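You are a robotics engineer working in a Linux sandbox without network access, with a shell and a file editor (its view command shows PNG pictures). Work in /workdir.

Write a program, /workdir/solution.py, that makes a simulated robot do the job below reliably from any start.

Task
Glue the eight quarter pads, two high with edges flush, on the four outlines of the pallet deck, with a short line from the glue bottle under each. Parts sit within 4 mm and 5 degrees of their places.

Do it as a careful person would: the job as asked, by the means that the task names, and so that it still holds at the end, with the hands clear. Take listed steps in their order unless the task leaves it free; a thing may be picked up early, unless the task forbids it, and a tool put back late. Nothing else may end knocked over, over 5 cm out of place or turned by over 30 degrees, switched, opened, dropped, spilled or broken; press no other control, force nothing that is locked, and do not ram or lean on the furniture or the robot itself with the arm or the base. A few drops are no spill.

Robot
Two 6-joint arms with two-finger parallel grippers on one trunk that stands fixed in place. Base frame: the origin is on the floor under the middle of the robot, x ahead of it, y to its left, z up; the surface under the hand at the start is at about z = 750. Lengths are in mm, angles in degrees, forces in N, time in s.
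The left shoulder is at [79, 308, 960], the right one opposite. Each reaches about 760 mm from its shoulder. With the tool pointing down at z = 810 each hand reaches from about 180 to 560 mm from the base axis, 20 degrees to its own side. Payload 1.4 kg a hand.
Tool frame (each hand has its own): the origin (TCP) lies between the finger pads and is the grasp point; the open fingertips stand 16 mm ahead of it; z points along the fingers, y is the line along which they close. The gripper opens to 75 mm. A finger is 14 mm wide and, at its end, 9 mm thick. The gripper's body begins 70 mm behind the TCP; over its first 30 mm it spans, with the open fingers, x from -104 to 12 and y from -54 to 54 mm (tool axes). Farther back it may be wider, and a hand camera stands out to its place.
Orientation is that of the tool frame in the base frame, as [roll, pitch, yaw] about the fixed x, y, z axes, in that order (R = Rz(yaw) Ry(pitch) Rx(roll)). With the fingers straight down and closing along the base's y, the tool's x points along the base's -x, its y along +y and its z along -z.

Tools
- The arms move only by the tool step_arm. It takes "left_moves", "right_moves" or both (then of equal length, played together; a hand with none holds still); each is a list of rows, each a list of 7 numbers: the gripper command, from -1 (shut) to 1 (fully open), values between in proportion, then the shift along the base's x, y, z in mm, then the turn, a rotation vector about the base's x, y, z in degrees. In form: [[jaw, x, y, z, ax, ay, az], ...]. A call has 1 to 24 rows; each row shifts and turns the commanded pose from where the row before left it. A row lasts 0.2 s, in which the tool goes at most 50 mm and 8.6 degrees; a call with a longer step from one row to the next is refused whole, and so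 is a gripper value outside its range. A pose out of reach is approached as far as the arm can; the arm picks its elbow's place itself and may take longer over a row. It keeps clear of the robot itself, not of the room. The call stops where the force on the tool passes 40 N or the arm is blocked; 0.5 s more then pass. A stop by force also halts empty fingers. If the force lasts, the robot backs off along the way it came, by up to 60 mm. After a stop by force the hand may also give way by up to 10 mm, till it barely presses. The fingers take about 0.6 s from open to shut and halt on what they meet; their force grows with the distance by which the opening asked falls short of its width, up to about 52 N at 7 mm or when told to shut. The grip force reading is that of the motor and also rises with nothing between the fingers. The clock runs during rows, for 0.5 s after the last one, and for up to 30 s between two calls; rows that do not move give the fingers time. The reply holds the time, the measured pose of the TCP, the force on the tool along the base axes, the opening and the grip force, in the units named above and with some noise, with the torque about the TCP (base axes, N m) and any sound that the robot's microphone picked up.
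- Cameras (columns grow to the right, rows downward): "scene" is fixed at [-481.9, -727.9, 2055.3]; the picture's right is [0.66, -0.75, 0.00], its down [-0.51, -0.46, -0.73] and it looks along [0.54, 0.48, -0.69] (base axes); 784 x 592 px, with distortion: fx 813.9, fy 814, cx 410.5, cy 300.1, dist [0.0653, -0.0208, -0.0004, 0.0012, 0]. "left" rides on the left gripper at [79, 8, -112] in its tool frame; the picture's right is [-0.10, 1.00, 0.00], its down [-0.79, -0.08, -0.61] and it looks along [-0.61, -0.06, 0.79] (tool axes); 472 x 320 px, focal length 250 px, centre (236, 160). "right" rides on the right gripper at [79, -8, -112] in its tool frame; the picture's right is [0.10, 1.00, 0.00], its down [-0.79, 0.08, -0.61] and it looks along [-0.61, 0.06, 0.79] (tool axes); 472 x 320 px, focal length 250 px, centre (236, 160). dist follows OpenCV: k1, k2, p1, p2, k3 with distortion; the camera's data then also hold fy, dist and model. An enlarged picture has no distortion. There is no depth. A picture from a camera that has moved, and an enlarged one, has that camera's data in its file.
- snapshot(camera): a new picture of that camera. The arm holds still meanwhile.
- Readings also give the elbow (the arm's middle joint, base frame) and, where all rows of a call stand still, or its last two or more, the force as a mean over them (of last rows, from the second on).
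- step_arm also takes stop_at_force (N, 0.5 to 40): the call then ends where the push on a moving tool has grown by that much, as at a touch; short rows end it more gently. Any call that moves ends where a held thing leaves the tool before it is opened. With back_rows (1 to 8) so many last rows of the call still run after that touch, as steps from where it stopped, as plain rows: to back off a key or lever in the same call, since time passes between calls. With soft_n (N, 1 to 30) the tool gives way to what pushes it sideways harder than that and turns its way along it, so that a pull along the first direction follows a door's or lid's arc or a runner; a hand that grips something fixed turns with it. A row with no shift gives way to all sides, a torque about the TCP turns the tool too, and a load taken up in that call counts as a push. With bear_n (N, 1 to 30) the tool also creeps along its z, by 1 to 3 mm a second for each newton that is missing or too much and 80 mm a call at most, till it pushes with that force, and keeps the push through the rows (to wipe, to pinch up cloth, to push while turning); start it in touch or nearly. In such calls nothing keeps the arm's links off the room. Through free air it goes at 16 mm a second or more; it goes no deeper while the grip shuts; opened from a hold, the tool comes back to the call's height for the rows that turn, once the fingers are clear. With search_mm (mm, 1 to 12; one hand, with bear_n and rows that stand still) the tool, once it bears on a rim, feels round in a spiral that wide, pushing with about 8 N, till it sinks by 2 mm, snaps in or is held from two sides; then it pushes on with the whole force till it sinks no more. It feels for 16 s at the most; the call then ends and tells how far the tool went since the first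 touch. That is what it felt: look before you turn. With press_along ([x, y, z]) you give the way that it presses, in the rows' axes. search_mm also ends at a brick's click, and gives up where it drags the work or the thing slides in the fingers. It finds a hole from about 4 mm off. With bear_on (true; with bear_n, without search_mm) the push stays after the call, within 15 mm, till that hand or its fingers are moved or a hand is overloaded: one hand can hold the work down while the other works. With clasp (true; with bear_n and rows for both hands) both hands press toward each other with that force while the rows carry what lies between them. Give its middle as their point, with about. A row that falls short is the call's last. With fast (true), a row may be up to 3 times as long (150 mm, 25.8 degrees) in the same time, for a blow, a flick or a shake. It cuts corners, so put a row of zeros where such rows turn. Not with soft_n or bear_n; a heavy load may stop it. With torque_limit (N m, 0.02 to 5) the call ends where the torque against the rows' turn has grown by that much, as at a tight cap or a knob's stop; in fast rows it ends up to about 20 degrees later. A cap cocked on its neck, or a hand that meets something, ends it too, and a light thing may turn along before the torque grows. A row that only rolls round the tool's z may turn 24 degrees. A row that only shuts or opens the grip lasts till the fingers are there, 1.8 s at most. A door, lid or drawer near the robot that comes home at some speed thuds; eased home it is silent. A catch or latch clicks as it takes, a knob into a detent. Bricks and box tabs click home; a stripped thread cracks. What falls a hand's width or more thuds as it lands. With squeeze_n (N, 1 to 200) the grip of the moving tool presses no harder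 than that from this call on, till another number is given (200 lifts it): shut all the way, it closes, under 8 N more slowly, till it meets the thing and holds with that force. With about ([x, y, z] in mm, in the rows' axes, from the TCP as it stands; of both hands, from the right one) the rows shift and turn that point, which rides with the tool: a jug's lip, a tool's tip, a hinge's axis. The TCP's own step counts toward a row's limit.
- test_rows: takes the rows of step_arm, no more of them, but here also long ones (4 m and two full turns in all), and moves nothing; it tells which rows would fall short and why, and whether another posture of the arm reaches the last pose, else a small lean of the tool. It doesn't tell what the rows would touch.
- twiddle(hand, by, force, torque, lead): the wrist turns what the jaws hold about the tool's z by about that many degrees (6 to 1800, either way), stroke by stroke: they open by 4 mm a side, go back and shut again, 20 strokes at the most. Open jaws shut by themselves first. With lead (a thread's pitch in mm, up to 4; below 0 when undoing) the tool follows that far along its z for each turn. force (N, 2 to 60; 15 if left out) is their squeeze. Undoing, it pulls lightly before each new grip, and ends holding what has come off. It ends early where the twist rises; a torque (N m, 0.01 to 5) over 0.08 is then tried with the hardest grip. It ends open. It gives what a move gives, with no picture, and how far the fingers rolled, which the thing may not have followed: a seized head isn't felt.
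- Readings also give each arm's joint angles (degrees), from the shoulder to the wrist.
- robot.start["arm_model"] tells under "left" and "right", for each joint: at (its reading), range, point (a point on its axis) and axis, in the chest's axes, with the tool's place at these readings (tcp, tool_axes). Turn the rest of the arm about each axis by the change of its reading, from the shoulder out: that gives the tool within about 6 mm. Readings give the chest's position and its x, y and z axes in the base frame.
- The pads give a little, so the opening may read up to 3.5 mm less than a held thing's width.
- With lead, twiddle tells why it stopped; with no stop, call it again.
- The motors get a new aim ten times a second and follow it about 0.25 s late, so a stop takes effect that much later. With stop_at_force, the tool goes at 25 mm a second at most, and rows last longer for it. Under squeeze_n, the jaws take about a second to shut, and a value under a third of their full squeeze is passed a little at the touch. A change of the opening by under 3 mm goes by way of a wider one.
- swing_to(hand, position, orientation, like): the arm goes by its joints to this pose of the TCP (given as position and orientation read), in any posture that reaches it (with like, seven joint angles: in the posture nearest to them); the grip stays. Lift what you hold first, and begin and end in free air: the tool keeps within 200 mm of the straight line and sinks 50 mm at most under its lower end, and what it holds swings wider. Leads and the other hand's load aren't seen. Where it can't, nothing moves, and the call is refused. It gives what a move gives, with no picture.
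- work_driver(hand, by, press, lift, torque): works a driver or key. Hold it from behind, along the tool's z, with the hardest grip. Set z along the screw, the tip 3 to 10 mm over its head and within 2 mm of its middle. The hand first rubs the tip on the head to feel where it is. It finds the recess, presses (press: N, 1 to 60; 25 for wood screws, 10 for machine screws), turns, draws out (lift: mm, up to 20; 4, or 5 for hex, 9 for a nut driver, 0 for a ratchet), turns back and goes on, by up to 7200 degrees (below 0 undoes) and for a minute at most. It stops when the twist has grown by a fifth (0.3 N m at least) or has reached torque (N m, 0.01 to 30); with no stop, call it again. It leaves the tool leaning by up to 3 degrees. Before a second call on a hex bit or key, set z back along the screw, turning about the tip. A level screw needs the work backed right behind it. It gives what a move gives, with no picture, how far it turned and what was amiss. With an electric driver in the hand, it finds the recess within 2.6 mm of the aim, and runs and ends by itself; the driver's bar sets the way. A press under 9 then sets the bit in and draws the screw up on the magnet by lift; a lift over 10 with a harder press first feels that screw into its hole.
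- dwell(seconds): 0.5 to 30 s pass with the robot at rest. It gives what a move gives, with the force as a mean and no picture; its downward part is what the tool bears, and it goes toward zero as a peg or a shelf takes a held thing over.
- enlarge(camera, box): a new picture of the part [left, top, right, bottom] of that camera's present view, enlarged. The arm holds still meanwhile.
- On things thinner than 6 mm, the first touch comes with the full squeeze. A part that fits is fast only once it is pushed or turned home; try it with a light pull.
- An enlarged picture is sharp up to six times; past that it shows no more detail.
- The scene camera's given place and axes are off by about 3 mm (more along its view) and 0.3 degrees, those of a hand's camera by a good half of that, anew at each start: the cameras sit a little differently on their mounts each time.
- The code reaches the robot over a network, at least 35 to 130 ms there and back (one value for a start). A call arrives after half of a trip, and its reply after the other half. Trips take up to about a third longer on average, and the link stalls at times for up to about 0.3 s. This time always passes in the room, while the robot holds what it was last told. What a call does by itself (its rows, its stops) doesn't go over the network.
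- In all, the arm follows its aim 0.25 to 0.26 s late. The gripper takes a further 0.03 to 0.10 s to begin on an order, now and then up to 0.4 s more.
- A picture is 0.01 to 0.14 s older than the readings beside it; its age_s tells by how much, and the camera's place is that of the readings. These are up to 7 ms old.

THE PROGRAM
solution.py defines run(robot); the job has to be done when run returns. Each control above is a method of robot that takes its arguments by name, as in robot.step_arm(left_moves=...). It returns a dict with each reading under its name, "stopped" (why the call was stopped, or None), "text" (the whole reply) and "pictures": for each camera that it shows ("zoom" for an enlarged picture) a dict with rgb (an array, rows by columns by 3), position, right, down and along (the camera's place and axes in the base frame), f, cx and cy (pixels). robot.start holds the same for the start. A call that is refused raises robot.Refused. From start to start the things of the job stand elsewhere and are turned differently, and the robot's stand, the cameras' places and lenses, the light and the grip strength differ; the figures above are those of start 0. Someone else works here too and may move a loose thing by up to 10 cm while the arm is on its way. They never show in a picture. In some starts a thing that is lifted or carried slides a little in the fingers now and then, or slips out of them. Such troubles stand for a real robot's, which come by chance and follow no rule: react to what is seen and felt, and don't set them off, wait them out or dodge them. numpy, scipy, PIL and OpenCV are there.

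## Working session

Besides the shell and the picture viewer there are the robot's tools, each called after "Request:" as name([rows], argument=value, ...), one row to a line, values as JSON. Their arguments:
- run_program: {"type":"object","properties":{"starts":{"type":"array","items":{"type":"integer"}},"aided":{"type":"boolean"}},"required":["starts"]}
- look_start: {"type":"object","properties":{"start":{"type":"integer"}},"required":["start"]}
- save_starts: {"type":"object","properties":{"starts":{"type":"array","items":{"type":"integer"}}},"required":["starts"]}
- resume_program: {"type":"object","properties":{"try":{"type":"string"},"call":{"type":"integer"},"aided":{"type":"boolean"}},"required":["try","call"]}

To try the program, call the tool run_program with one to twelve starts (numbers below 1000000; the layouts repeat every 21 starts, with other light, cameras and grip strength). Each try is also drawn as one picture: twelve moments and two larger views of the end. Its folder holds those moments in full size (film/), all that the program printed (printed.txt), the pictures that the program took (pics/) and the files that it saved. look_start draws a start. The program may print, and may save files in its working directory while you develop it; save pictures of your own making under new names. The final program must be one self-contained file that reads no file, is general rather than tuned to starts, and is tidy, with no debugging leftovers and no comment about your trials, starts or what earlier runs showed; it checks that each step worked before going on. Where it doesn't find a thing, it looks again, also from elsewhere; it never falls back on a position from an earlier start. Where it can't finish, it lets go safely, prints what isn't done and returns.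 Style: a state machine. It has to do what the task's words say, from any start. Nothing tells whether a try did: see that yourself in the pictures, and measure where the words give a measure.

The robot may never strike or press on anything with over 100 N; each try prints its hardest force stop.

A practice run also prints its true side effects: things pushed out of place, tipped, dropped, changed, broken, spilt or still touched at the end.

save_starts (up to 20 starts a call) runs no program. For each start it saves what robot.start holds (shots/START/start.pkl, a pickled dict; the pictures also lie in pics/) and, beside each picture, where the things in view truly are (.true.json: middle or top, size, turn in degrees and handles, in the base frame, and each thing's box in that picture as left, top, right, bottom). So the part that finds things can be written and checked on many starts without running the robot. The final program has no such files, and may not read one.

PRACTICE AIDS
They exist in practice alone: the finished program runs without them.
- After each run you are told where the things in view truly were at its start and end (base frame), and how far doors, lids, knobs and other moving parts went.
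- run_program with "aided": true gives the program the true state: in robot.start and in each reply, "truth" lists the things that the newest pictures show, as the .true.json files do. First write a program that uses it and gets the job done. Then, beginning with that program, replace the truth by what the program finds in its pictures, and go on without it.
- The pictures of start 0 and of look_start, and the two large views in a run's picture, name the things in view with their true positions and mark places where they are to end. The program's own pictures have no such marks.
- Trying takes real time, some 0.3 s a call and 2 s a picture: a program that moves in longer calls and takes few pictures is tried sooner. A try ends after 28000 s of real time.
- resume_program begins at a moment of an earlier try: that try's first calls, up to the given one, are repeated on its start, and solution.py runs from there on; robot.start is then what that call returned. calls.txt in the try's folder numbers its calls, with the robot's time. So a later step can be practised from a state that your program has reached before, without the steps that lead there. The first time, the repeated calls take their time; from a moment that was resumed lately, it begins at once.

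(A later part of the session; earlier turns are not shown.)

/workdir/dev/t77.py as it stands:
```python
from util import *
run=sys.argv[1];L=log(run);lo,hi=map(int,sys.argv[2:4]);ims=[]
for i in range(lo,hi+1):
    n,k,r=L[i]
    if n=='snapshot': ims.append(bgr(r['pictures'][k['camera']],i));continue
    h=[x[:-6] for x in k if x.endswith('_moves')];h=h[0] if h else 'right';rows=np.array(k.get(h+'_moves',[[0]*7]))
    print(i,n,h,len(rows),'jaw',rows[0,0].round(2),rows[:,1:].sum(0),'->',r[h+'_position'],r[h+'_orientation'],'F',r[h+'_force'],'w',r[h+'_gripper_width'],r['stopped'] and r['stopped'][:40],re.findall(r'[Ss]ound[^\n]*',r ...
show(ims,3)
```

```bash
cd /workdir/dev; python t77.py 058_start153 438 444 | cut -c1-170; python t77.py 058_start154 432 446 | cut -c1-170; python t77.py 058_start156 400 410 | cut -c1-170; python t77.py 058_start156 430 438 | cut -c1-170; grep '== pick\|laid\|pull' ../runs/058_start156/trace.txt | tail -14;  grep '== pick\|laid\|pull' ../runs/058_start154/trace.txt | tail -10
```

```text
438 step_arm right 15 jaw -1.0 [-284.7   -28.5   -17.9    -5.74    0.85  -70.29] -> [354.9, -64.2, 833.6] [-173.2, 48.6, -175.8] F [0.8, -0.2, 1.5] w 55.0 None []
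440 step_arm right 6 jaw -1.0 [ -2.2   -1.   -46.4   -0.45   0.25   0.05] -> [350.4, -64.1, 789.0] [-172.6, 48.4, -175.2] F [-0.5, -1.3, 1.3] w 55.0 None []
441 step_arm right 6 jaw -1.0 [  0.1   -5.7  -15.5   -0.84   1.45   0.31] -> [352.3, -68.7, 777.5] [-171.6, 47.9, -174.5] F [-1.9, 0.2, 3.9] w 55.2 None []
442 step_arm right 2 jaw 1.0 [0. 0. 0. 0. 0. 0.] -> [352.2, -70.7, 779.3] [-170.4, 48.2, -173.9] F [-0.7, -1.0, 0.3] w 69.5 stopped in row 1 (right hand): the force []
443 dwell right 1 jaw 0 [0 0 0 0 0 0] -> [352.4, -69.1, 779.2] [-171.1, 48.3, -174.4] F [-1.3, -0.2, 0.2] w 67.3 None []
444 step_arm right 2 jaw 1.0 [0. 0. 0. 0. 0. 0.] -> [352.5, -69.1, 779.1] [-171.3, 48.2, -174.4] F [-0.4, 0.5, 0.3] w 74.5 None []
432 step_arm left 11 jaw -1.0 [287.   -16.9    9.4   -1.88   0.25 -10.17] -> [510.0, 406.3, 932.9] [-179.8, 31.7, 159.8] F [-3.6, -1.4, -2.2] w 40.7 None []
434 step_arm left 3 jaw -1.0 [-6.2   3.6   6.4   0.03 -1.2  -0.54] -> [506.5, 407.7, 930.0] [-179.7, 31.8, 159.4] F [4.9, 1.1, -0.4] w 40.7 None []
435 step_arm left 3 jaw -1.0 [ 4.1   3.    8.    0.47 -0.95  1.22] -> [506.7, 408.7, 933.8] [-180.0, 32.2, 159.6] F [0.3, -1.0, -2.8] w 40.7 None []
436 step_arm left 7 jaw -1.0 [ -4.3   -7.5  -53.1   -0.77   2.51  -0.69] -> [507.3, 406.6, 899.1] [180.0, 32.0, 159.5] F [-0.3, 0.4, -0.3] w 40.7 None []
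437 step_arm left 9 jaw -1.0 [ -6.8    3.4  -46.5   -0.42   1.01  -0.29] -> [506.8, 408.3, 862.7] [-179.6, 32.7, 159.9] F [0.3, -0.7, 1.0] w 40.7 stopped in row 9 (left h
438 dwell right 1 jaw 0 [0 0 0 0 0 0] -> [183.7, -516.6, 1021.0] [179.9, 20.6, 119.5] F [0.2, 0.7, -1.3] w 74.9 None []
439 step_arm left 7 jaw -1.0 [ 4.1   1.3  53.    0.54 -2.35 -0.51] -> [504.8, 407.6, 897.3] [-179.3, 32.3, 159.7] F [-0.2, -0.5, -2.7] w 40.7 None []
440 step_arm left 6 jaw -1.0 [ 0.1  -4.7  19.3   0.18  1.85  0.51] -> [507.5, 406.3, 935.5] [179.6, 32.1, 159.6] F [0.1, 1.4, 0.1] w 40.7 None []
442 step_arm left 7 jaw -1.0 [ -1.2    4.6  -33.    -0.51  -1.2   -0.64] -> [506.5, 408.4, 903.5] [179.6, 33.0, 159.0] F [-0.2, -0.4, -0.1] w 40.7 None []
443 step_arm left 3 jaw -1.0 [ 0.   -0.8  -1.5  -0.62  0.2   0.9 ] -> [507.0, 408.3, 901.6] [180.0, 33.3, 159.5] F [-0.2, -0.9, -0.5] w 40.7 None []
444 step_arm left 9 jaw -1.0 [ -5.3   -4.8  -46.8    0.43   1.74  -0.27] -> [507.3, 406.3, 862.2] [-179.9, 33.1, 159.7] F [1.1, 1.6, 3.1] w 40.7 None []
446 step_arm left 2 jaw 1.0 [0. 0. 0. 0. 0. 0.] -> [507.3, 406.7, 862.6] [-179.9, 33.2, 159.7] F [-0.3, 0.9, 1.2] w 74.9 None []
400 step_arm left 7 jaw -1.0 [  -6.7     1.4  -141.6    -0.33    1.56   -0.31] -> [225.7, 409.8, 843.6] [177.7, -10.2, 125.3] F [0.8, -0.9, 1.1] w 52.1 None []
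402 step_arm left 8 jaw -1.0 [  7.6    0.3  -37.3    0.01  -3.23  -0.16] -> [233.0, 411.2, 804.5] [175.1, -8.8, 125.4] F [0.5, -0.8, 2.1] w 52.1 None []
404 step_arm left 2 jaw -1.0 [ 1.5   0.2   4.1   0.32 -0.18  0.14] -> [233.0, 410.6, 805.0] [175.2, -8.8, 125.3] F [0.0, -1.0, -0.1] w 52.1 None []
405 step_arm left 2 jaw -1.0 [-4.8  -1.1  -4.6  -0.38  1.68  0.  ] -> [232.0, 409.9, 804.6] [175.8, -9.0, 125.5] F [-2.2, -0.2, 4.8] w 52.1 None []
406 step_arm left 2 jaw -1.0 [-1.7   0.7  -2.6   0.21  0.74 -0.01] -> [231.8, 409.9, 804.5] [176.1, -9.2, 125.5] F [-2.8, 0.2, 6.7] w 52.1 None []
407 step_arm left 2 jaw -1.0 [-2.8   0.   -2.5   0.    0.99 -0.01] -> [231.2, 409.6, 804.2] [176.9, -9.5, 125.4] F [-3.3, 1.4, 11.5] w 52.1 None []
408 step_arm left 2 jaw -1.0 [-2.7   0.1  -2.2   0.06  0.94 -0.01] -> [230.7, 409.8, 804.0] [177.2, -9.6, 125.4] F [-2.7, 0.7, 18.0] w 52.1 None []
409 dwell right 1 jaw 0 [0 0 0 0 0 0] -> [183.7, -515.7, 1020.3] [180.0, 20.7, 120.2] F [0.0, -0.1, -0.4] w 74.9 None []
430 step_arm left 14 jaw -1.0 [  -6.9   -61.1  -227.9     0.84   17.09  -46.92] -> [226.1, 410.2, 839.2] [177.9, -10.0, 125.5] F [-0.1, 0.0, 1.7] w 51.9 None []
432 step_arm left 8 jaw -1.0 [  8.1   -0.3  -34.6    0.88  -3.    -0.98] -> [233.6, 410.0, 805.1] [175.1, -9.0, 125.2] F [1.2, 0.7, 3.4] w 51.9 None []
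434 step_arm left 2 jaw -1.0 [ 4.9   2.9   4.    0.66 -1.27  0.62] -> [233.9, 410.9, 805.7] [174.8, -8.9, 125.4] F [1.8, -0.4, -0.6] w 51.9 None []
435 step_arm left 2 jaw -1.0 [-7.4  -1.3  -6.1  -0.42  2.53  0.  ] -> [233.5, 409.9, 804.9] [175.1, -9.1, 125.2] F [-3.1, 1.4, 9.2] w 51.9 None []
436 step_arm left 2 jaw -1.0 [-2.8   0.5  -4.    0.14  1.16 -0.01] -> [232.8, 410.2, 804.6] [176.3, -9.6, 125.1] F [-3.2, 0.7, 15.1] w 51.9 None []
437 dwell right 1 jaw 0 [0 0 0 0 0 0] -> [183.7, -515.8, 1020.3] [-180.0, 20.8, 120.2] F [-0.3, -0.2, -0.7] w 74.9 None []
 458.4 #251 laid 0 [-0.44  0.62 45.    0.    0.   -0.13]
 458.4 #252 == pick left [156. 715.] t-0 b12 r0 y-0 -> 1 5
 502.1 #279 laid 1 [-0.29  0.33 45.    0.    0.   -0.04]
 502.1 #280 == pick left [317. 591.] t-0 b-0 r0 y-0 -> 3 1
 558.9 #318 laid 3 [-0.53 -0.54 45.    0.    0.   -0.15]
 604.0 #340 == pick left [529. 245.] t-0 b24 r0 y-0 -> [457. 201.] 87
 688.0 #389 == pick left [452. 201.] t-10 b-20 r0 y-0 -> 2 61
 742.7 #420 == pick left [ 86. 537.] t-10 b-20 r0 y-0 -> 2 83
 800.7 #451 == pick left [ 84. 538.] t-0 b-20 r0 y-0 -> 2 114
 859.7 #476 laid 2 [ 0.59 -0.1  15.    0.    0.   -0.  ]
 868.6 #480 == pick left [561. 533.] t28 b24 r0 y-0 -> [210. 661.] 96
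 899.3 #496 == pick left [596. 441.] t28 b-20 r0 y-0 -> [493. 166.] 101
 981.4 #544 == pick left [488. 167.] t-20 b-0 r0 y-0 -> 2 52
1037.2 #582 laid 2 [ 0.04  0.34 45.    0.    0.    0.18]
 582.4 #323 laid 3 [ 0.38  0.46 45.    0.    0.   -0.15]
 625.4 #344 == pick left [ 40. 484.] t0 b-0 r15 y-0 -> [ 79. 540.] 47
 641.7 #349 == pick left [553. 532.] t15 b12 r15 y-0 -> [238. 629.] 52
 720.0 #390 == pick left [239. 639.] t-0 b-0 r0 y-0 -> 2 3
 761.7 #416 laid 2 [-0.61 -0.37 15.    0.    0.   -0.17]
 819.9 #450 == pick left [102. 479.] t-20 b-0 r0 y-0 -> 2 45
 860.8 #487 == pull left [102. 477.] 0.0 [-23.  -9.   0.] 15.0 0
 884.9 #500 pulled [ 90. 469. 766.   0.  -0. -33.] True
 884.9 #500 == pick left [ 90. 469.] t-20 b-20 r0 y-0 -> 2 72
 982.0 #575 laid 2 [-0.57 -2.05 45.    0.    0.    0.4 ]
```

View /workdir/tmp/m.png

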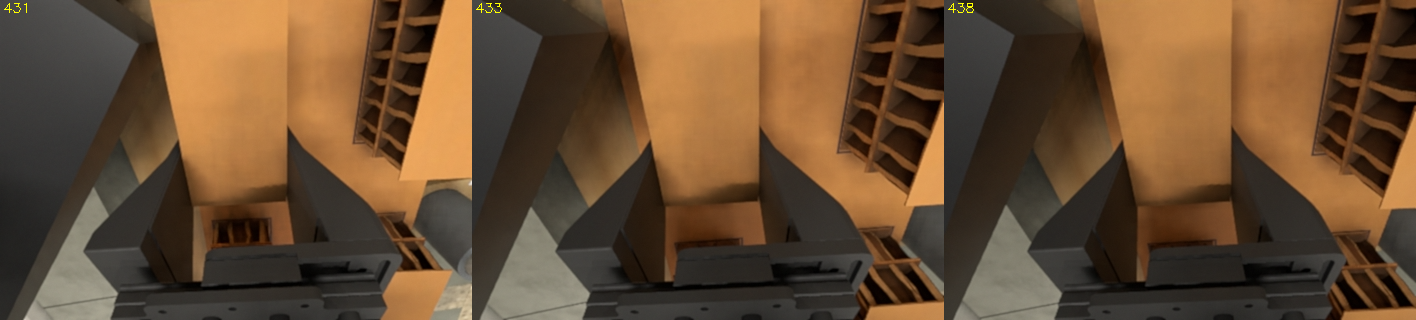

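```bash
cd /workdir; wc -l src/*; cat src/50_job.py
```

```text
   253 src/10_base.py
   473 src/20_vision.py
   363 src/30_arm.py
   542 src/40_plan.py
   614 src/50_job.py
  2245 total


# --------------------------------------------------------------------------------------- the job

WET = 210.0          # seconds for which a line of glue is trusted to be wet
GRABS = 4.0          # seconds on the glue after which a pad can't be lifted off again
SETTING = 6.0        # seconds for which a laid pad is held still
GLUE_PRESS, GLUE_SPEED = 6.0, 2.2
LOW_HOVER, LAST_HOVER = 9.0, 3.5
LOOKOUTS = ((-290, -30), (-290, 190), (-70, 210), (290, 200), (290, -30))    # in the deck's frame
MOST_STEPS, MOST_TROUBLES, MOST_SURVEYS, MOST_SEARCHES, MOST_TOUCHES, MOST_HAULS = 300, 15, 3, 3, 6, 4
LEVEL_PART = np.array([1, 1, 0, 0, 0, 1])     # of a twist


@dataclass
class Landing:
    """A pad on its way down to its place."""
    goal: np.ndarray     # in the deck's frame
    deck: np.ndarray     # as last seen from over the place
    bias: np.ndarray     # what is added to the goal, for the way the pad drifts as it comes down
    error: np.ndarray = None
    touches: int = 0
    down: bool = False   # whether it may rest on the glue


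class Job:
    """The state machine. Each state is a method that returns the next state, or None at the end."""

    def __init__(self, robot):
        self.arms = [Arm(robot, "left"), Arm(robot, "right")]
        self.arm = self.arms[0]      # the one at work
        self.bench = None
        self.calibrated = False
        self.deck_in_doubt = False
        self.sightings = []
        self.postures = {}           # while calibrating: the joint angles each arm has looked from
        self.task = None             # the Move, Pull or Gluing under way
        self.gluing = None           # the last Gluing
        self.landing = None
        self.fallen = []             # where a pad was lost, once for each try left to get it back
        self.lookouts_used = []
        self.surveys = self.hauls = 0
        self.state = self.find_deck

    def run(self):
        troubles = 0
        for _ in range(MOST_STEPS):
            try:
                self.state = self.state()
            except Trouble as trouble:
                print(f"{self.state.__name__}: {trouble}")
                self.arm.mishaps.append(self.arm.pose)
                troubles += 1
                self.state = self.recover if troubles < MOST_TROUBLES else None
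            if self.state is None:
                break
        self.withdraw()

    # -- helpers

    @property
    def now(self):
        return max(arm.reply["time_s"] for arm in self.arms)

    def park(self, arm):
        if norm(arm.pose[:3, 3] - arm.rest[:3, 3]) > 40:
            arm.travel(arm.rest, self.bench.airways())

    def use(self, arm):
        """Put an arm to work, with the other one out of its way."""
        for other in self.arms:
            if other is not arm:
                self.park(other)
        self.arm = arm
        return arm

    def look_at(self, target, arms=None, spans=(270, 330, 400, 480), tilts=LOOK_TILTS, afresh=False):
        """A picture of a place by the handiest arm; `afresh`, from where none was taken yet."""
        choices = []
        for arm in arms or [arm for arm in self.bench.arms if not arm.holding]:
            poses, joints, cost = self.bench.viewpoints(arm, target, spans, tilts)
            cost = cost + 0.06 * norm(joints - arm.q, axis=1) + 8 * (arm is not self.arm)
            for used in self.lookouts_used if afresh else ():
                cost += 40 * np.exp(-norm(step_between(poses, used[None]) * [1, 1, 1, 2, 2, 2], axis=1) / 90)
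            choices += [(c, arm, pose) for c, pose in zip(cost, poses)]
        if not choices:
            raise Trouble("no place to look from")
        _, arm, pose = min(choices, key=lambda choice: choice[0])
        self.lookouts_used.append(pose)
        self.use(arm).travel(pose, self.bench.airways())
        return arm.look()

    def add_sighting(self, view, guesses):
        """Calibrate with one more picture of the bare deck; returns whether the picture shows it."""
        for guess in guesses:
            fit = fit_deck(view, guess)
            if fit:
                deck = self.bench.deck if self.sightings else levelled(fit.pose, DECK_TOP)
                seen = inv(view.camera) @ fit.pose
                self.sightings.append(Sighting(self.arm, view.reading, self.arm.rising, seen, inv(fit.information)))
                self.bench.deck = calibrate(self.arms, self.sightings, deck)
                return True
        return False

    def gauge_bottle(self):
        """Measure how the bottle sits in the fingers; returns whether that is still a good hold."""
        arm = self.arm
        view = arm.look_at_hold()
        fit = fit_held_bottle(view, view.tool @ arm.in_hand)
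        if fit:
            arm.in_hand = inv(view.tool) @ fit.pose
        slid = step_between(self.gluing.grip, inv(arm.in_hand))
        return bool(fit) and norm(slid[:3]) < 14 and norm(slid[3:]) < 8

    def held_shape(self, view):
        return shape_of(Solid(view.tool @ self.arm.in_hand, PAD + 1))

    def aim(self):
        """The tool's pose that lays the held pad on its place."""
        return self.arm.tool_for(self.landing.deck @ self.landing.goal @ twist(self.landing.bias))

    def sight_landing(self, *doubts):
        """Measure how far the held pad is from its place; returns whether the deck could be made out."""
        arm, landing = self.arm, self.landing
        view = arm.look_at_hold()
        pad = follow_slide(view, view.tool @ arm.in_hand)
        arm.in_hand = inv(view.tool) @ pad
        deck = self.bench.sight(view, self.task.spot, landing.deck, [self.held_shape(view)], doubts)
        if deck is not None:
            landing.deck = deck
        landing.error = untwist(inv(landing.deck @ landing.goal) @ pad)
        return deck is not None

    def pad_is_down(self):
        """Whether the held pad may rest on the glue, where lifting it would take the deck along."""
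        if not self.landing.down and self.arm.pose[Z, 3] < self.aim()[Z, 3] + 35:
            self.sight_landing(KNOWN, LEVEL)
            self.landing.down = self.landing.error[Z] < 2
        return self.landing.down

    def deck_came_along(self):
        """Whether the deck has followed the held pad up, which then sticks to it already."""
        arm, landing = self.arm, self.landing
        view = arm.look_at_hold()
        carried = view.tool @ arm.in_hand @ inv(landing.goal @ twist(landing.error))
        stayed, came = (self.bench.track_deck(view, self.task.spot.place, deck, [self.held_shape(view)], KNOWN).found
                        for deck in (landing.deck, carried))
        return came > 1.15 * stayed + 3

    def is_wet(self, spot):
        return self.now - spot.glued_at < WET

    # -- states: getting to know the bench

    def find_deck(self):
        """Look round, and take a second look at whatever might be the deck."""
        self.sightings, self.postures = [], {}
        for bearing in (15.0, 50.0, -20.0, -55.0):
            guesses = [turn(Z, bearing) @ flat(440.0, 0.0, DECK_TOP, -90.0)]
            for _ in range(2):
                if guesses:
                    self.bench = Bench(guesses[0], self.arms)
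                    view = self.look_at(guesses[0], spans=(360, 400, 450), afresh=True)
                    guesses = deck_candidates(view)
                    if self.add_sighting(view, guesses):
                        self.bench = Bench(self.bench.deck, [arm for arm in self.arms if apart(arm.motors.stand, self.bench.deck) < 670])
                        return self.calibrate
        print("The pallet deck is nowhere to be seen.")
        return None

    def calibrate(self):
        bench = self.bench
        for arm in sorted(bench.arms, key=lambda arm: arm is not self.arm):
            poses, joints, _ = bench.viewpoints(arm, bench.deck, (310, 350, 400))
            tried = self.postures.setdefault(arm, [arm.q])
            while len(poses) and sum(s.arm is arm for s in self.sightings) < 7 and len(tried) < 12:
                best = np.min([norm((joints - q) * [1, 1, 1, 1, 1, 0.5], axis=1) for q in tried], 0).argmax()
                tried.append(joints[best])
                self.use(arm).travel(poses[best], self.bench.airways())
                view = arm.look()
                self.add_sighting(view, [bench.deck, *deck_candidates(view)[:1]])
        arms = [arm for arm in bench.arms if sum(s.arm is arm for s in self.sightings) >= 3]
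        if not arms:
            self.sightings = []
            raise Trouble("the deck was seen too seldom")
        self.bench, self.calibrated = Bench(bench.deck, arms), True
        return self.survey

    def survey(self):
        bench = self.bench
        self.surveys += 1
        targets = [bench.frame @ shift(x, y, 2 * PAD[Z]) for x, y in LOOKOUTS]
        if bench.bottle is None:
            targets.insert(0, bench.frame @ shift(0.0, 130.0, 100.0))
        while targets and not self.all_found():
            view = self.look_at(targets.pop(0), spans=(330, 400, 480), afresh=self.surveys > 1)
            if bench.bottle is None:
                fit = find_bottle(view, bench.frame)
                bench.bottle = fit and shift(*fit.pose[:2, 3], HOLDER_FLOOR)
            bench.note(view)
            targets.sort(key=lambda target: apart(target, self.arm.pose))
        for pad in [pad for pad in bench.loose if pad not in bench.sure_pads()]:
            bench.note(self.look_at(raised(pad.pose, PAD[Z]), afresh=True))
        bench.loose = bench.sure_pads()
        return self.plan

    def all_found(self):
        return self.bench.bottle is not None and len(self.bench.sure_pads()) >= len(self.bench.openings())

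    # -- states: choosing what to do

    def plan(self):
        bench = self.bench
        if self.deck_in_doubt:
            return self.locate_deck
        if self.fallen:
            return self.seek_pad
        wet = sorted(filter(self.is_wet, bench.spots), key=lambda spot: spot.glued_at)
        self.task = bench.next_task(wet) if bench.openings() else None
        if self.all_found():
            self.surveys = 0
        elif self.surveys < MOST_SURVEYS * (1 if self.task else 3) and not (isinstance(self.task, Move) and self.task.spot):
            return self.survey
        if isinstance(self.task, Haul) and self.hauls == MOST_HAULS:
            return None
        if bench.bearer and not self.task:
            self.use(bench.bearer)
            return self.return_bottle
        return {Move: self.pick, Pull: self.pull, Gluing: self.take_bottle, Haul: self.haul_deck}.get(type(self.task))

    # -- states: the pads

    def pull(self):
        bench, pad = self.bench, self.task.pad
        planned = pad.pose
        bench.note(self.look_at(raised(pad.pose, PAD[Z]), [self.task.arm]))
        if pad not in bench.loose or apart(pad.pose, planned) > 12:
            return self.plan
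        arm, before = self.use(self.task.arm), nearer_end(pad.pose, planned)
        start = before @ inv(planned) @ self.task.start
        pad.tried += (start,)
        arm.jaw = 0.0
        arm.travel(raised(start, 30.0), self.bench.airways())
        arm.settle(raised(start, 30.0), 2.0)
        fit = fit_pad(arm.look(), before, (8, 8, 4, 0.3, 0.3, 5), (20, 12, 8, 5, 3, 2.5), least=28)
        if fit and apart(fit.pose, before) < 20:
            start = shift(*(fit.pose @ inv(before) @ start - start)[:3, 3]) @ start
            arm.line(raised(start, 26.0), speed=8.0)
            arm.settle(raised(start, 26.0), 2.0)
        end = self.task.end @ inv(self.task.start) @ start
        press = dict(push=(0, 0, -self.task.force), at=(0, 0, FINGERTIP))
        arm.line(start, speed=8.0, **press)
        arm.line(end, speed=6.0, **press)
        arm.line(raised(arm.pose, 40.0))
        arm.jaw = OPEN
        pad.pose, pad.seen_from = shift(*self.task.way * self.task.length) @ before, np.inf
        bench.note(self.look_at(raised(pad.pose, PAD[Z]), [arm]))
        if apart(pad.pose, before) > 4:
            pad.tried = ()
        return self.plan

    def pick(self):
        bench, move = self.bench, self.task
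        arm, pad, start = self.use(move.arm), move.pad, move.start
        arm.jaw = (LAYING if move.spot else FETCHING).opening
        arm.travel(raised(start @ move.grip, PICK_HOVER), self.bench.airways())
        view = arm.look()
        fit = fit_pad(view, start, reaches=(20, 12, 8, 5, 3, 2.5))
        bench.note(view)
        if not fit:
            pad.hits, pad.seen_from, pad.tried = 0, np.inf, (*pad.tried, start @ move.grip)
            return self.plan
        if apart(fit.pose, start) > 15:
            return self.plan
        if pad not in bench.loose:
            bench.loose.append(pad)
        pad.pose = start = levelled(fit.pose, fit.pose[Z, 3])
        goal = start @ move.grip
        pad.tried += (goal,)
        if not np.isfinite(arm.effort(goal[None], arm.jaw - 4, bench.solids(but=pad))[0]):
            return self.plan
        arm.approach(goal)
        if pad_has_gone(arm.look(), start):
            arm.line(raised(goal, PICK_HOVER))
            return self.plan
        arm.descend(goal)
        arm.take_hold("pad", start, 2.5 if move.spot else 15.0)
        bench.loose.remove(pad)
        arm.line(raised(goal, PICK_HOVER))
        return self.gauge_pad if move.spot else self.set_down

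    def gauge_pad(self):
        """Measure how the pad sits in the fingers; its edges show best over the bare bench."""
        arm = self.arm
        hover = raised(arm.taken_from @ self.task.grip, PICK_HOVER)
        if apart(arm.pose, hover) > 20:
            arm.travel(hover, self.bench.airways())
        arm.centre_hold()
        view = arm.look_at_hold()
        fit = fit_held_pad(view, view.tool @ arm.in_hand)
        if not fit:
            raise Trouble("can't make out the pad in the fingers")
        arm.in_hand = inv(view.tool) @ fit.pose
        return self.bring_pad

    def set_down(self):
        arm, bench, goal = self.arm, self.bench, self.task.goal
        arm.travel(raised(arm.tool_for(goal), PICK_HOVER), self.bench.airways())
        view = arm.look_at_hold()
        bench.note(view, [self.held_shape(view)])
        if distance(apply(goal, rim(PAD, 20.0)[0]), bench.solids()).min() < 6:
            raise Trouble("the place for the pad is taken")
        arm.line(raised(arm.tool_for(goal), LOW_HOVER))
        arm.line(raised(arm.tool_for(goal), -1.0), speed=5.0, push=(0, 0, -1))
        if arm.borne > 4:
            arm.lift_off(0.5)
        bench.loose.append(Loose(levelled(arm.pose @ arm.in_hand, goal[Z, 3]), 400.0, 2))
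        arm.let_go(OPEN)
        arm.line(raised(arm.pose, PICK_HOVER))
        bench.note(arm.look())
        return self.plan

    def bring_pad(self):
        """Carry the pad to just above its place, which on another pad is halfway to that one's edges."""
        arm, spot, goal = self.arm, self.task.spot, self.task.goal
        if spot.pads:
            goal = goal @ twist(0.5 * LEVEL_PART * untwist(inv(goal) @ nearer_end(spot.pads[-1], goal)))
        self.landing = Landing(goal, self.bench.deck, np.zeros(6))
        arm.travel(raised(self.aim(), LAY_HOVER), self.bench.airways())
        if not self.sight_landing(LEVEL, ROUGH):
            arm.line(raised(self.aim(), LAY_HOVER + 25))
            if not self.sight_landing(LEVEL, ROUGH):
                self.deck_in_doubt = True
                raise Trouble("the deck isn't where it was")
        arm.line(arm.above(self.aim(), LOW_HOVER), speed=12.0)
        self.sight_landing(KNOWN, LEVEL)
        arm.line_up(self.aim(), LOW_HOVER, 1.2)
        return self.lower_pad

    def lower_pad(self):
        """Touch the pad down; if it is off its place, lift it again before the glue grabs."""
        arm, landing, spot = self.arm, self.landing, self.task.spot
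        arm.line_up(self.aim(), LAST_HOVER, 0.8)
        self.sight_landing(KNOWN, LEVEL)
        if landing.error[Z] > 1.5:      # else it has slid down on the glue by itself
            arm.line_up(self.aim(), LAST_HOVER, 0.5)
        began, landing.down = self.now, True
        arm.touch_down(self.aim())
        self.sight_landing(KNOWN, LEVEL)
        misfit = max(apart(landing.goal @ twist(landing.error), place) for place in [spot.place, *spot.pads])
        good = misfit < 1.8 + 0.3 * landing.touches and abs(landing.error[5]) < 2.5
        landing.touches += 1
        aloft = landing.error[Z] > 4
        if not aloft and (good or landing.touches >= MOST_TOUCHES or self.now - began > GRABS):
            return self.fix_pad
        resting = arm.pose
        arm.lift_off(LAST_HOVER + 2)
        if not aloft and self.deck_came_along():
            arm.touch_down(resting)
            return self.fix_pad
        landing.down = False
        if aloft and landing.touches > 1:
            raise Trouble("the pad doesn't get down")
        landing.bias -= 0.3 * landing.error * LEVEL_PART
        return self.lower_pad

    def fix_pad(self):
        arm, landing = self.arm, self.landing
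        arm.wait(2.0)
        arm.press(2.0)
        arm.wait(SETTING)
        self.task.spot.add(landing.goal @ twist(landing.error * LEVEL_PART))
        self.landing = None
        arm.let_go(LAYING.opening)
        arm.line(raised(arm.pose, PICK_HOVER))
        return self.check_pad

    def check_pad(self):
        """See that the pad has stayed where it was laid."""
        bench, spot = self.bench, self.task.spot
        for attempt in range(3):
            view = self.look_at(bench.deck @ spot.surface(), tilts=LOOK_TILTS[1:], afresh=True) if attempt else self.arm.look()
            deck = bench.sight(view, spot, bench.deck)
            if deck is not None and pad_lies_at(view, deck @ spot.pads[-1], bench.clear_above(view, len(spot.pads))):
                return self.plan
        if (glue_on(view, bench.deck @ spot.surface(len(spot.pads) - 1)) > 1).sum() >= 30:
            spot.pads.pop()
        self.deck_in_doubt = deck is None
        raise Trouble("the pad isn't to be seen where it was laid")

    def seek_pad(self):
        """Look for a pad that has slipped out of the fingers. It may lie on the deck, or lean on something."""
        bench, near = self.bench, levelled(self.fallen.pop(), DECK_TOP)
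        views = [self.look_at(near, afresh=True) for _ in range(3)]
        pose = find_fallen_pad(views, near, bench.supports())
        if pose is None:
            return self.plan
        for spot in [spot for spot in bench.spots if spot.strokes]:
            line = apply(bench.deck @ spot.surface(), np.linspace((-LINE / 2, 0, 0), (LINE / 2, 0, 0), 7))
            if (distance(line, [Solid(pose, PAD)]) < 3).sum() > 1:
                return self.keep_stuck_pad(spot, pose)
        if pose[Z, 3] < TABLE + PAD[Z] + 4:
            self.fallen = []
            bench.loose.append(Loose(levelled(pose, TABLE + PAD[Z]), 400.0, 2))
            return self.plan
        self.task = bench.rescue(pose)
        if not self.task:
            print("A pad has fallen where no hand can get at it.")
        return self.task and self.take_up_pad

    def keep_stuck_pad(self, spot, pose):
        """A pad that has fallen on glue can't be moved any more; it counts as laid if it is near its place."""
        place = raised(spot.surface(), PAD[Z])
        error = untwist(inv(place) @ nearer_end(inv(self.bench.deck) @ pose, place))
        print(f"A pad has fallen on the glue and sticks {norm(error[:2]):.0f} mm and {abs(error[5]):.0f} degrees off its place.")
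        if norm(error[:2]) > 8 or norm(error[3:]) > 14:
            return None
        spot.add(place @ twist(error * LEVEL_PART))
        self.task, self.fallen = self.task._replace(spot=spot), []
        return self.check_pad

    def take_up_pad(self):
        move = self.task
        arm, goal = self.use(move.arm), move.start @ move.grip
        over = move.start @ raised(move.grip, 40.0)
        arm.jaw = OPEN
        arm.travel(over, self.bench.airways() + [Solid(move.start, PAD)])
        arm.settle(over, 2.0)
        arm.descend(goal)
        arm.take_hold("pad", move.start, 15.0)
        arm.line(raised(goal, PICK_HOVER))
        self.fallen = []
        return self.set_down

    # -- states: the deck

    def haul_deck(self):
        """Lift the deck's far edge over the jig's stops, and draw the deck out from under the shelf."""
        bench, haul = self.bench, self.task
        arm = self.use(haul.arm)
        self.hauls += 1
        arm.jaw = LAYING.opening
        arm.travel(raised(bench.deck @ haul.grip, PICK_HOVER), bench.airways())
        deck = bench.sight(arm.look(), haul.spot, bench.deck)
        if deck is None:
            return self.locate_deck
        arm.approach(deck @ haul.grip)
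        arm.descend(deck @ haul.grip)
        arm.take_hold("deck", bench.deck)
        for pose in (bench.deck, haul.goal):
            arm.line(arm.tool_for(propped(pose, PROPPED + 3.0, 3.0)), speed=5.0)
            arm.settle(arm.tool_for(propped(pose, PROPPED + 3.0, 3.0)), 1.5)
        aim = goal = arm.tool_for(haul.goal)
        for _ in range(4):
            arm.line(aim, speed=3.0, push=(0, 0, -LOADS["deck"].weight))
            if apart(arm.pose, goal) < 3:
                break
            aim = shift(*np.clip(step_between(arm.pose, goal)[:2], -4, 4)) @ aim
        return self.locate_deck

    def locate_deck(self):
        """Let go of the deck and see where it lies."""
        arm, bench = self.arm, self.bench
        if arm.holding:
            bench.deck = arm.pose @ arm.in_hand
            arm.let_go(LAYING.opening)
            arm.line(raised(arm.pose, PICK_HOVER))
        seen, home = 0, levelled(bench.frame, DECK_TOP)
        goal = self.task.goal if isinstance(self.task, Haul) else bench.deck
        on_the_way = home @ twist(np.linspace(0, 1, 6)[:, None] * untwist(inv(home) @ goal))
        for _ in range(8):
            view = self.look_at(bench.deck, afresh=True)
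            seen += bench.find_deck_again(view, *(([bench.deck], ROUGH) if seen else ([bench.deck, *on_the_way], LOST)))
            if seen == 3:
                self.deck_in_doubt = False
                return self.plan
        print("The deck can't be made out any more.")
        return None

    # -- states: the glue

    def take_bottle(self):
        bench, plan = self.bench, self.task
        self.gluing = plan
        arm, standoff = self.use(plan.arm), plan.grip @ shift(z=-BOTTLE_STANDOFF)
        arm.jaw = OPEN
        arm.travel(plan.take @ standoff, self.bench.airways())
        fit = fit_bottle(arm.look(), plan.take, reaches=(20, 12, 8, 5, 3, 2.5), share=0.6)
        if not fit:
            bench.bottle = None
            raise Trouble("the bottle isn't where it was")
        take = flat(*fit.pose[:2, 3], HOLDER_FLOOR, heading(plan.take[:3, X]))
        bench.bottle = take
        arm.line(take @ standoff, take @ plan.grip, speed=14.0)
        arm.settle(take @ plan.grip, 2.0)
        arm.take_hold("bottle", take)
        arm.line(raised(arm.pose, BOTTLE_HOVER), speed=10.0)
        if not self.gauge_bottle():
            raise Trouble("the bottle doesn't sit right in the fingers")
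        return self.draw_lines if plan.strokes else self.plan

    def draw_lines(self):
        arm, plan = self.arm, self.task

        def tool(tip, height):
            pose = raised(tip, height) @ plan.grip
            return shift(*(raised(tip, height) - pose @ arm.in_hand)[:3, 3]) @ pose

        for spot, start, end in plan.strokes:
            arm.travel(tool(start, GLUE_HOVER), self.bench.airways())
            if not self.gauge_bottle():
                break
            arm.line(tool(start, 5.0), speed=10.0)
            arm.settle(tool(start, 5.0), 1.5)
            press = dict(push=(0, 0, -GLUE_PRESS - min(spot.strokes, 2)), at=arm.in_hand[:3, 3])
            spot.strokes += 1
            spot.drawn_at = self.now
            arm.line(tool(start, -2.0), tool(end, -2.0), speed=GLUE_SPEED, **press)
            arm.line(tool(end, GLUE_HOVER), speed=10.0)
        return self.return_bottle

    def return_bottle(self):
        arm, home = self.arm, self.bench.bottle
        arm.travel(raised(arm.tool_for(home), BOTTLE_HOVER), self.bench.airways())
        self.gauge_bottle()
        arm.settle(raised(arm.tool_for(home), BOTTLE_HOVER), 2.5)
        for offset in ((0, 0), (0, 6), (0, -6), (6, 0), (-6, 0)):
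            goal = shift(*offset) @ arm.tool_for(home)
            arm.line(raised(goal, 40.0), speed=10.0)
            arm.settle(raised(goal, 40.0), 2.0)
            arm.line(goal, speed=7.0, push=(0, 0, -1.5))
            self.gauge_bottle()
            tip = arm.pose @ arm.in_hand
            if abs(tip[Z, 3] - HOLDER_FLOOR + 2) < 9 and apart(tip, home) < 18:
                break
        else:
            raise Trouble("the bottle doesn't go down into its holder")
        arm.let_go(OPEN)
        arm.line(arm.pose @ shift(z=-BOTTLE_STANDOFF), speed=14.0)
        if not fit_bottle(arm.look(), home, (6, 6, 3, 3, 3, 0), (12, 8, 5, 3, 2.5), 0.6):
            self.bench.bottle = None
            raise Trouble("the bottle doesn't stand in its holder")
        return self.inspect_glue

    def inspect_glue(self):
        bench = self.bench
        unchecked = [spot for spot in bench.spots if spot.drawn_at]
        self.deck_in_doubt = bool(unchecked)
        for attempt in range(7):
            if unchecked:
                unchecked.append(unchecked.pop(0))
                view = self.look_at(bench.deck @ unchecked[0].surface(), afresh=attempt > 3)
                deck = bench.sight(view, unchecked[0], bench.deck)
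                self.deck_in_doubt &= deck is None
                for spot in list(unchecked) if deck is not None else ():
                    mask = bench.clear_above(view, len(spot.pads))
                    if view.shows(apply(deck @ spot.surface(), rim((38, 18), 8.0)[0]), mask).all():
                        white = glue_on(view, deck @ spot.surface())
                        if (white - spot.white * (spot.strokes <= 3) > 1).sum() >= 30:
                            spot.glued_at = spot.drawn_at
                        spot.white, spot.drawn_at = white, None
                        unchecked.remove(spot)
        return self.plan

    # -- states: after trouble, and at the end

    def recover(self):
        arm = self.arm
        arm.wait(0.5)
        if arm.holding and arm.opening < 35:
            self.fallen = [arm.pose @ arm.in_hand] * MOST_SEARCHES * (arm.holding == "pad")
            arm.holding = arm.in_hand = None
        if arm.holding == "deck":
            return self.locate_deck
        if self.landing and arm.holding and self.pad_is_down():
            return self.fix_pad
        self.landing = None
        if not arm.holding:
            arm.grip(max(arm.jaw, LAYING.opening))
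        if arm.pose[Z, 3] < 950:
            arm.line(raised(arm.pose, float(np.clip(900 - arm.pose[Z, 3], 10, 60))), speed=10.0)
        if not self.calibrated:
            return self.calibrate if self.sightings else self.find_deck
        if arm.holding == "bottle":
            return self.return_bottle
        if arm.holding == "pad":
            self.task = self.bench.putting_aside(arm, inv(arm.in_hand))
            return self.set_down if self.task else None
        return self.plan

    def withdraw(self):
        """Put back whatever is still held, and take the hands away."""
        for arm in sorted(self.arms, key=lambda arm: arm is not self.arm):
            try:
                if arm.holding in ("pad", "bottle") and not (self.landing and self.landing.down):
                    goal = arm.tool_for(arm.taken_from)
                    self.use(arm).travel(raised(goal, BOTTLE_HOVER), self.bench.airways())
                    arm.line(goal, speed=7.0, push=(0, 0, -1))
                if arm.holding:
                    arm.let_go(OPEN)
                    arm.line(arm.pose @ shift(z=-BOTTLE_STANDOFF), speed=14.0)
                self.park(arm)
            except Trouble as trouble:
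                print(f"withdraw: {trouble}")
        self.arm.wait(15)
        left = len(self.bench.openings())
        print(f"Not done: {left} of the eight pads aren't glued on." if left else "All eight pads are glued on.")
        astray = sum(apart(pad, spot.place) > 4 for spot in self.bench.spots for pad in spot.pads)
        if astray:
            print(f"Not right: {astray} of the pads seem to sit more than 4 mm off.")


def run(robot):
    Job(robot).run()
```

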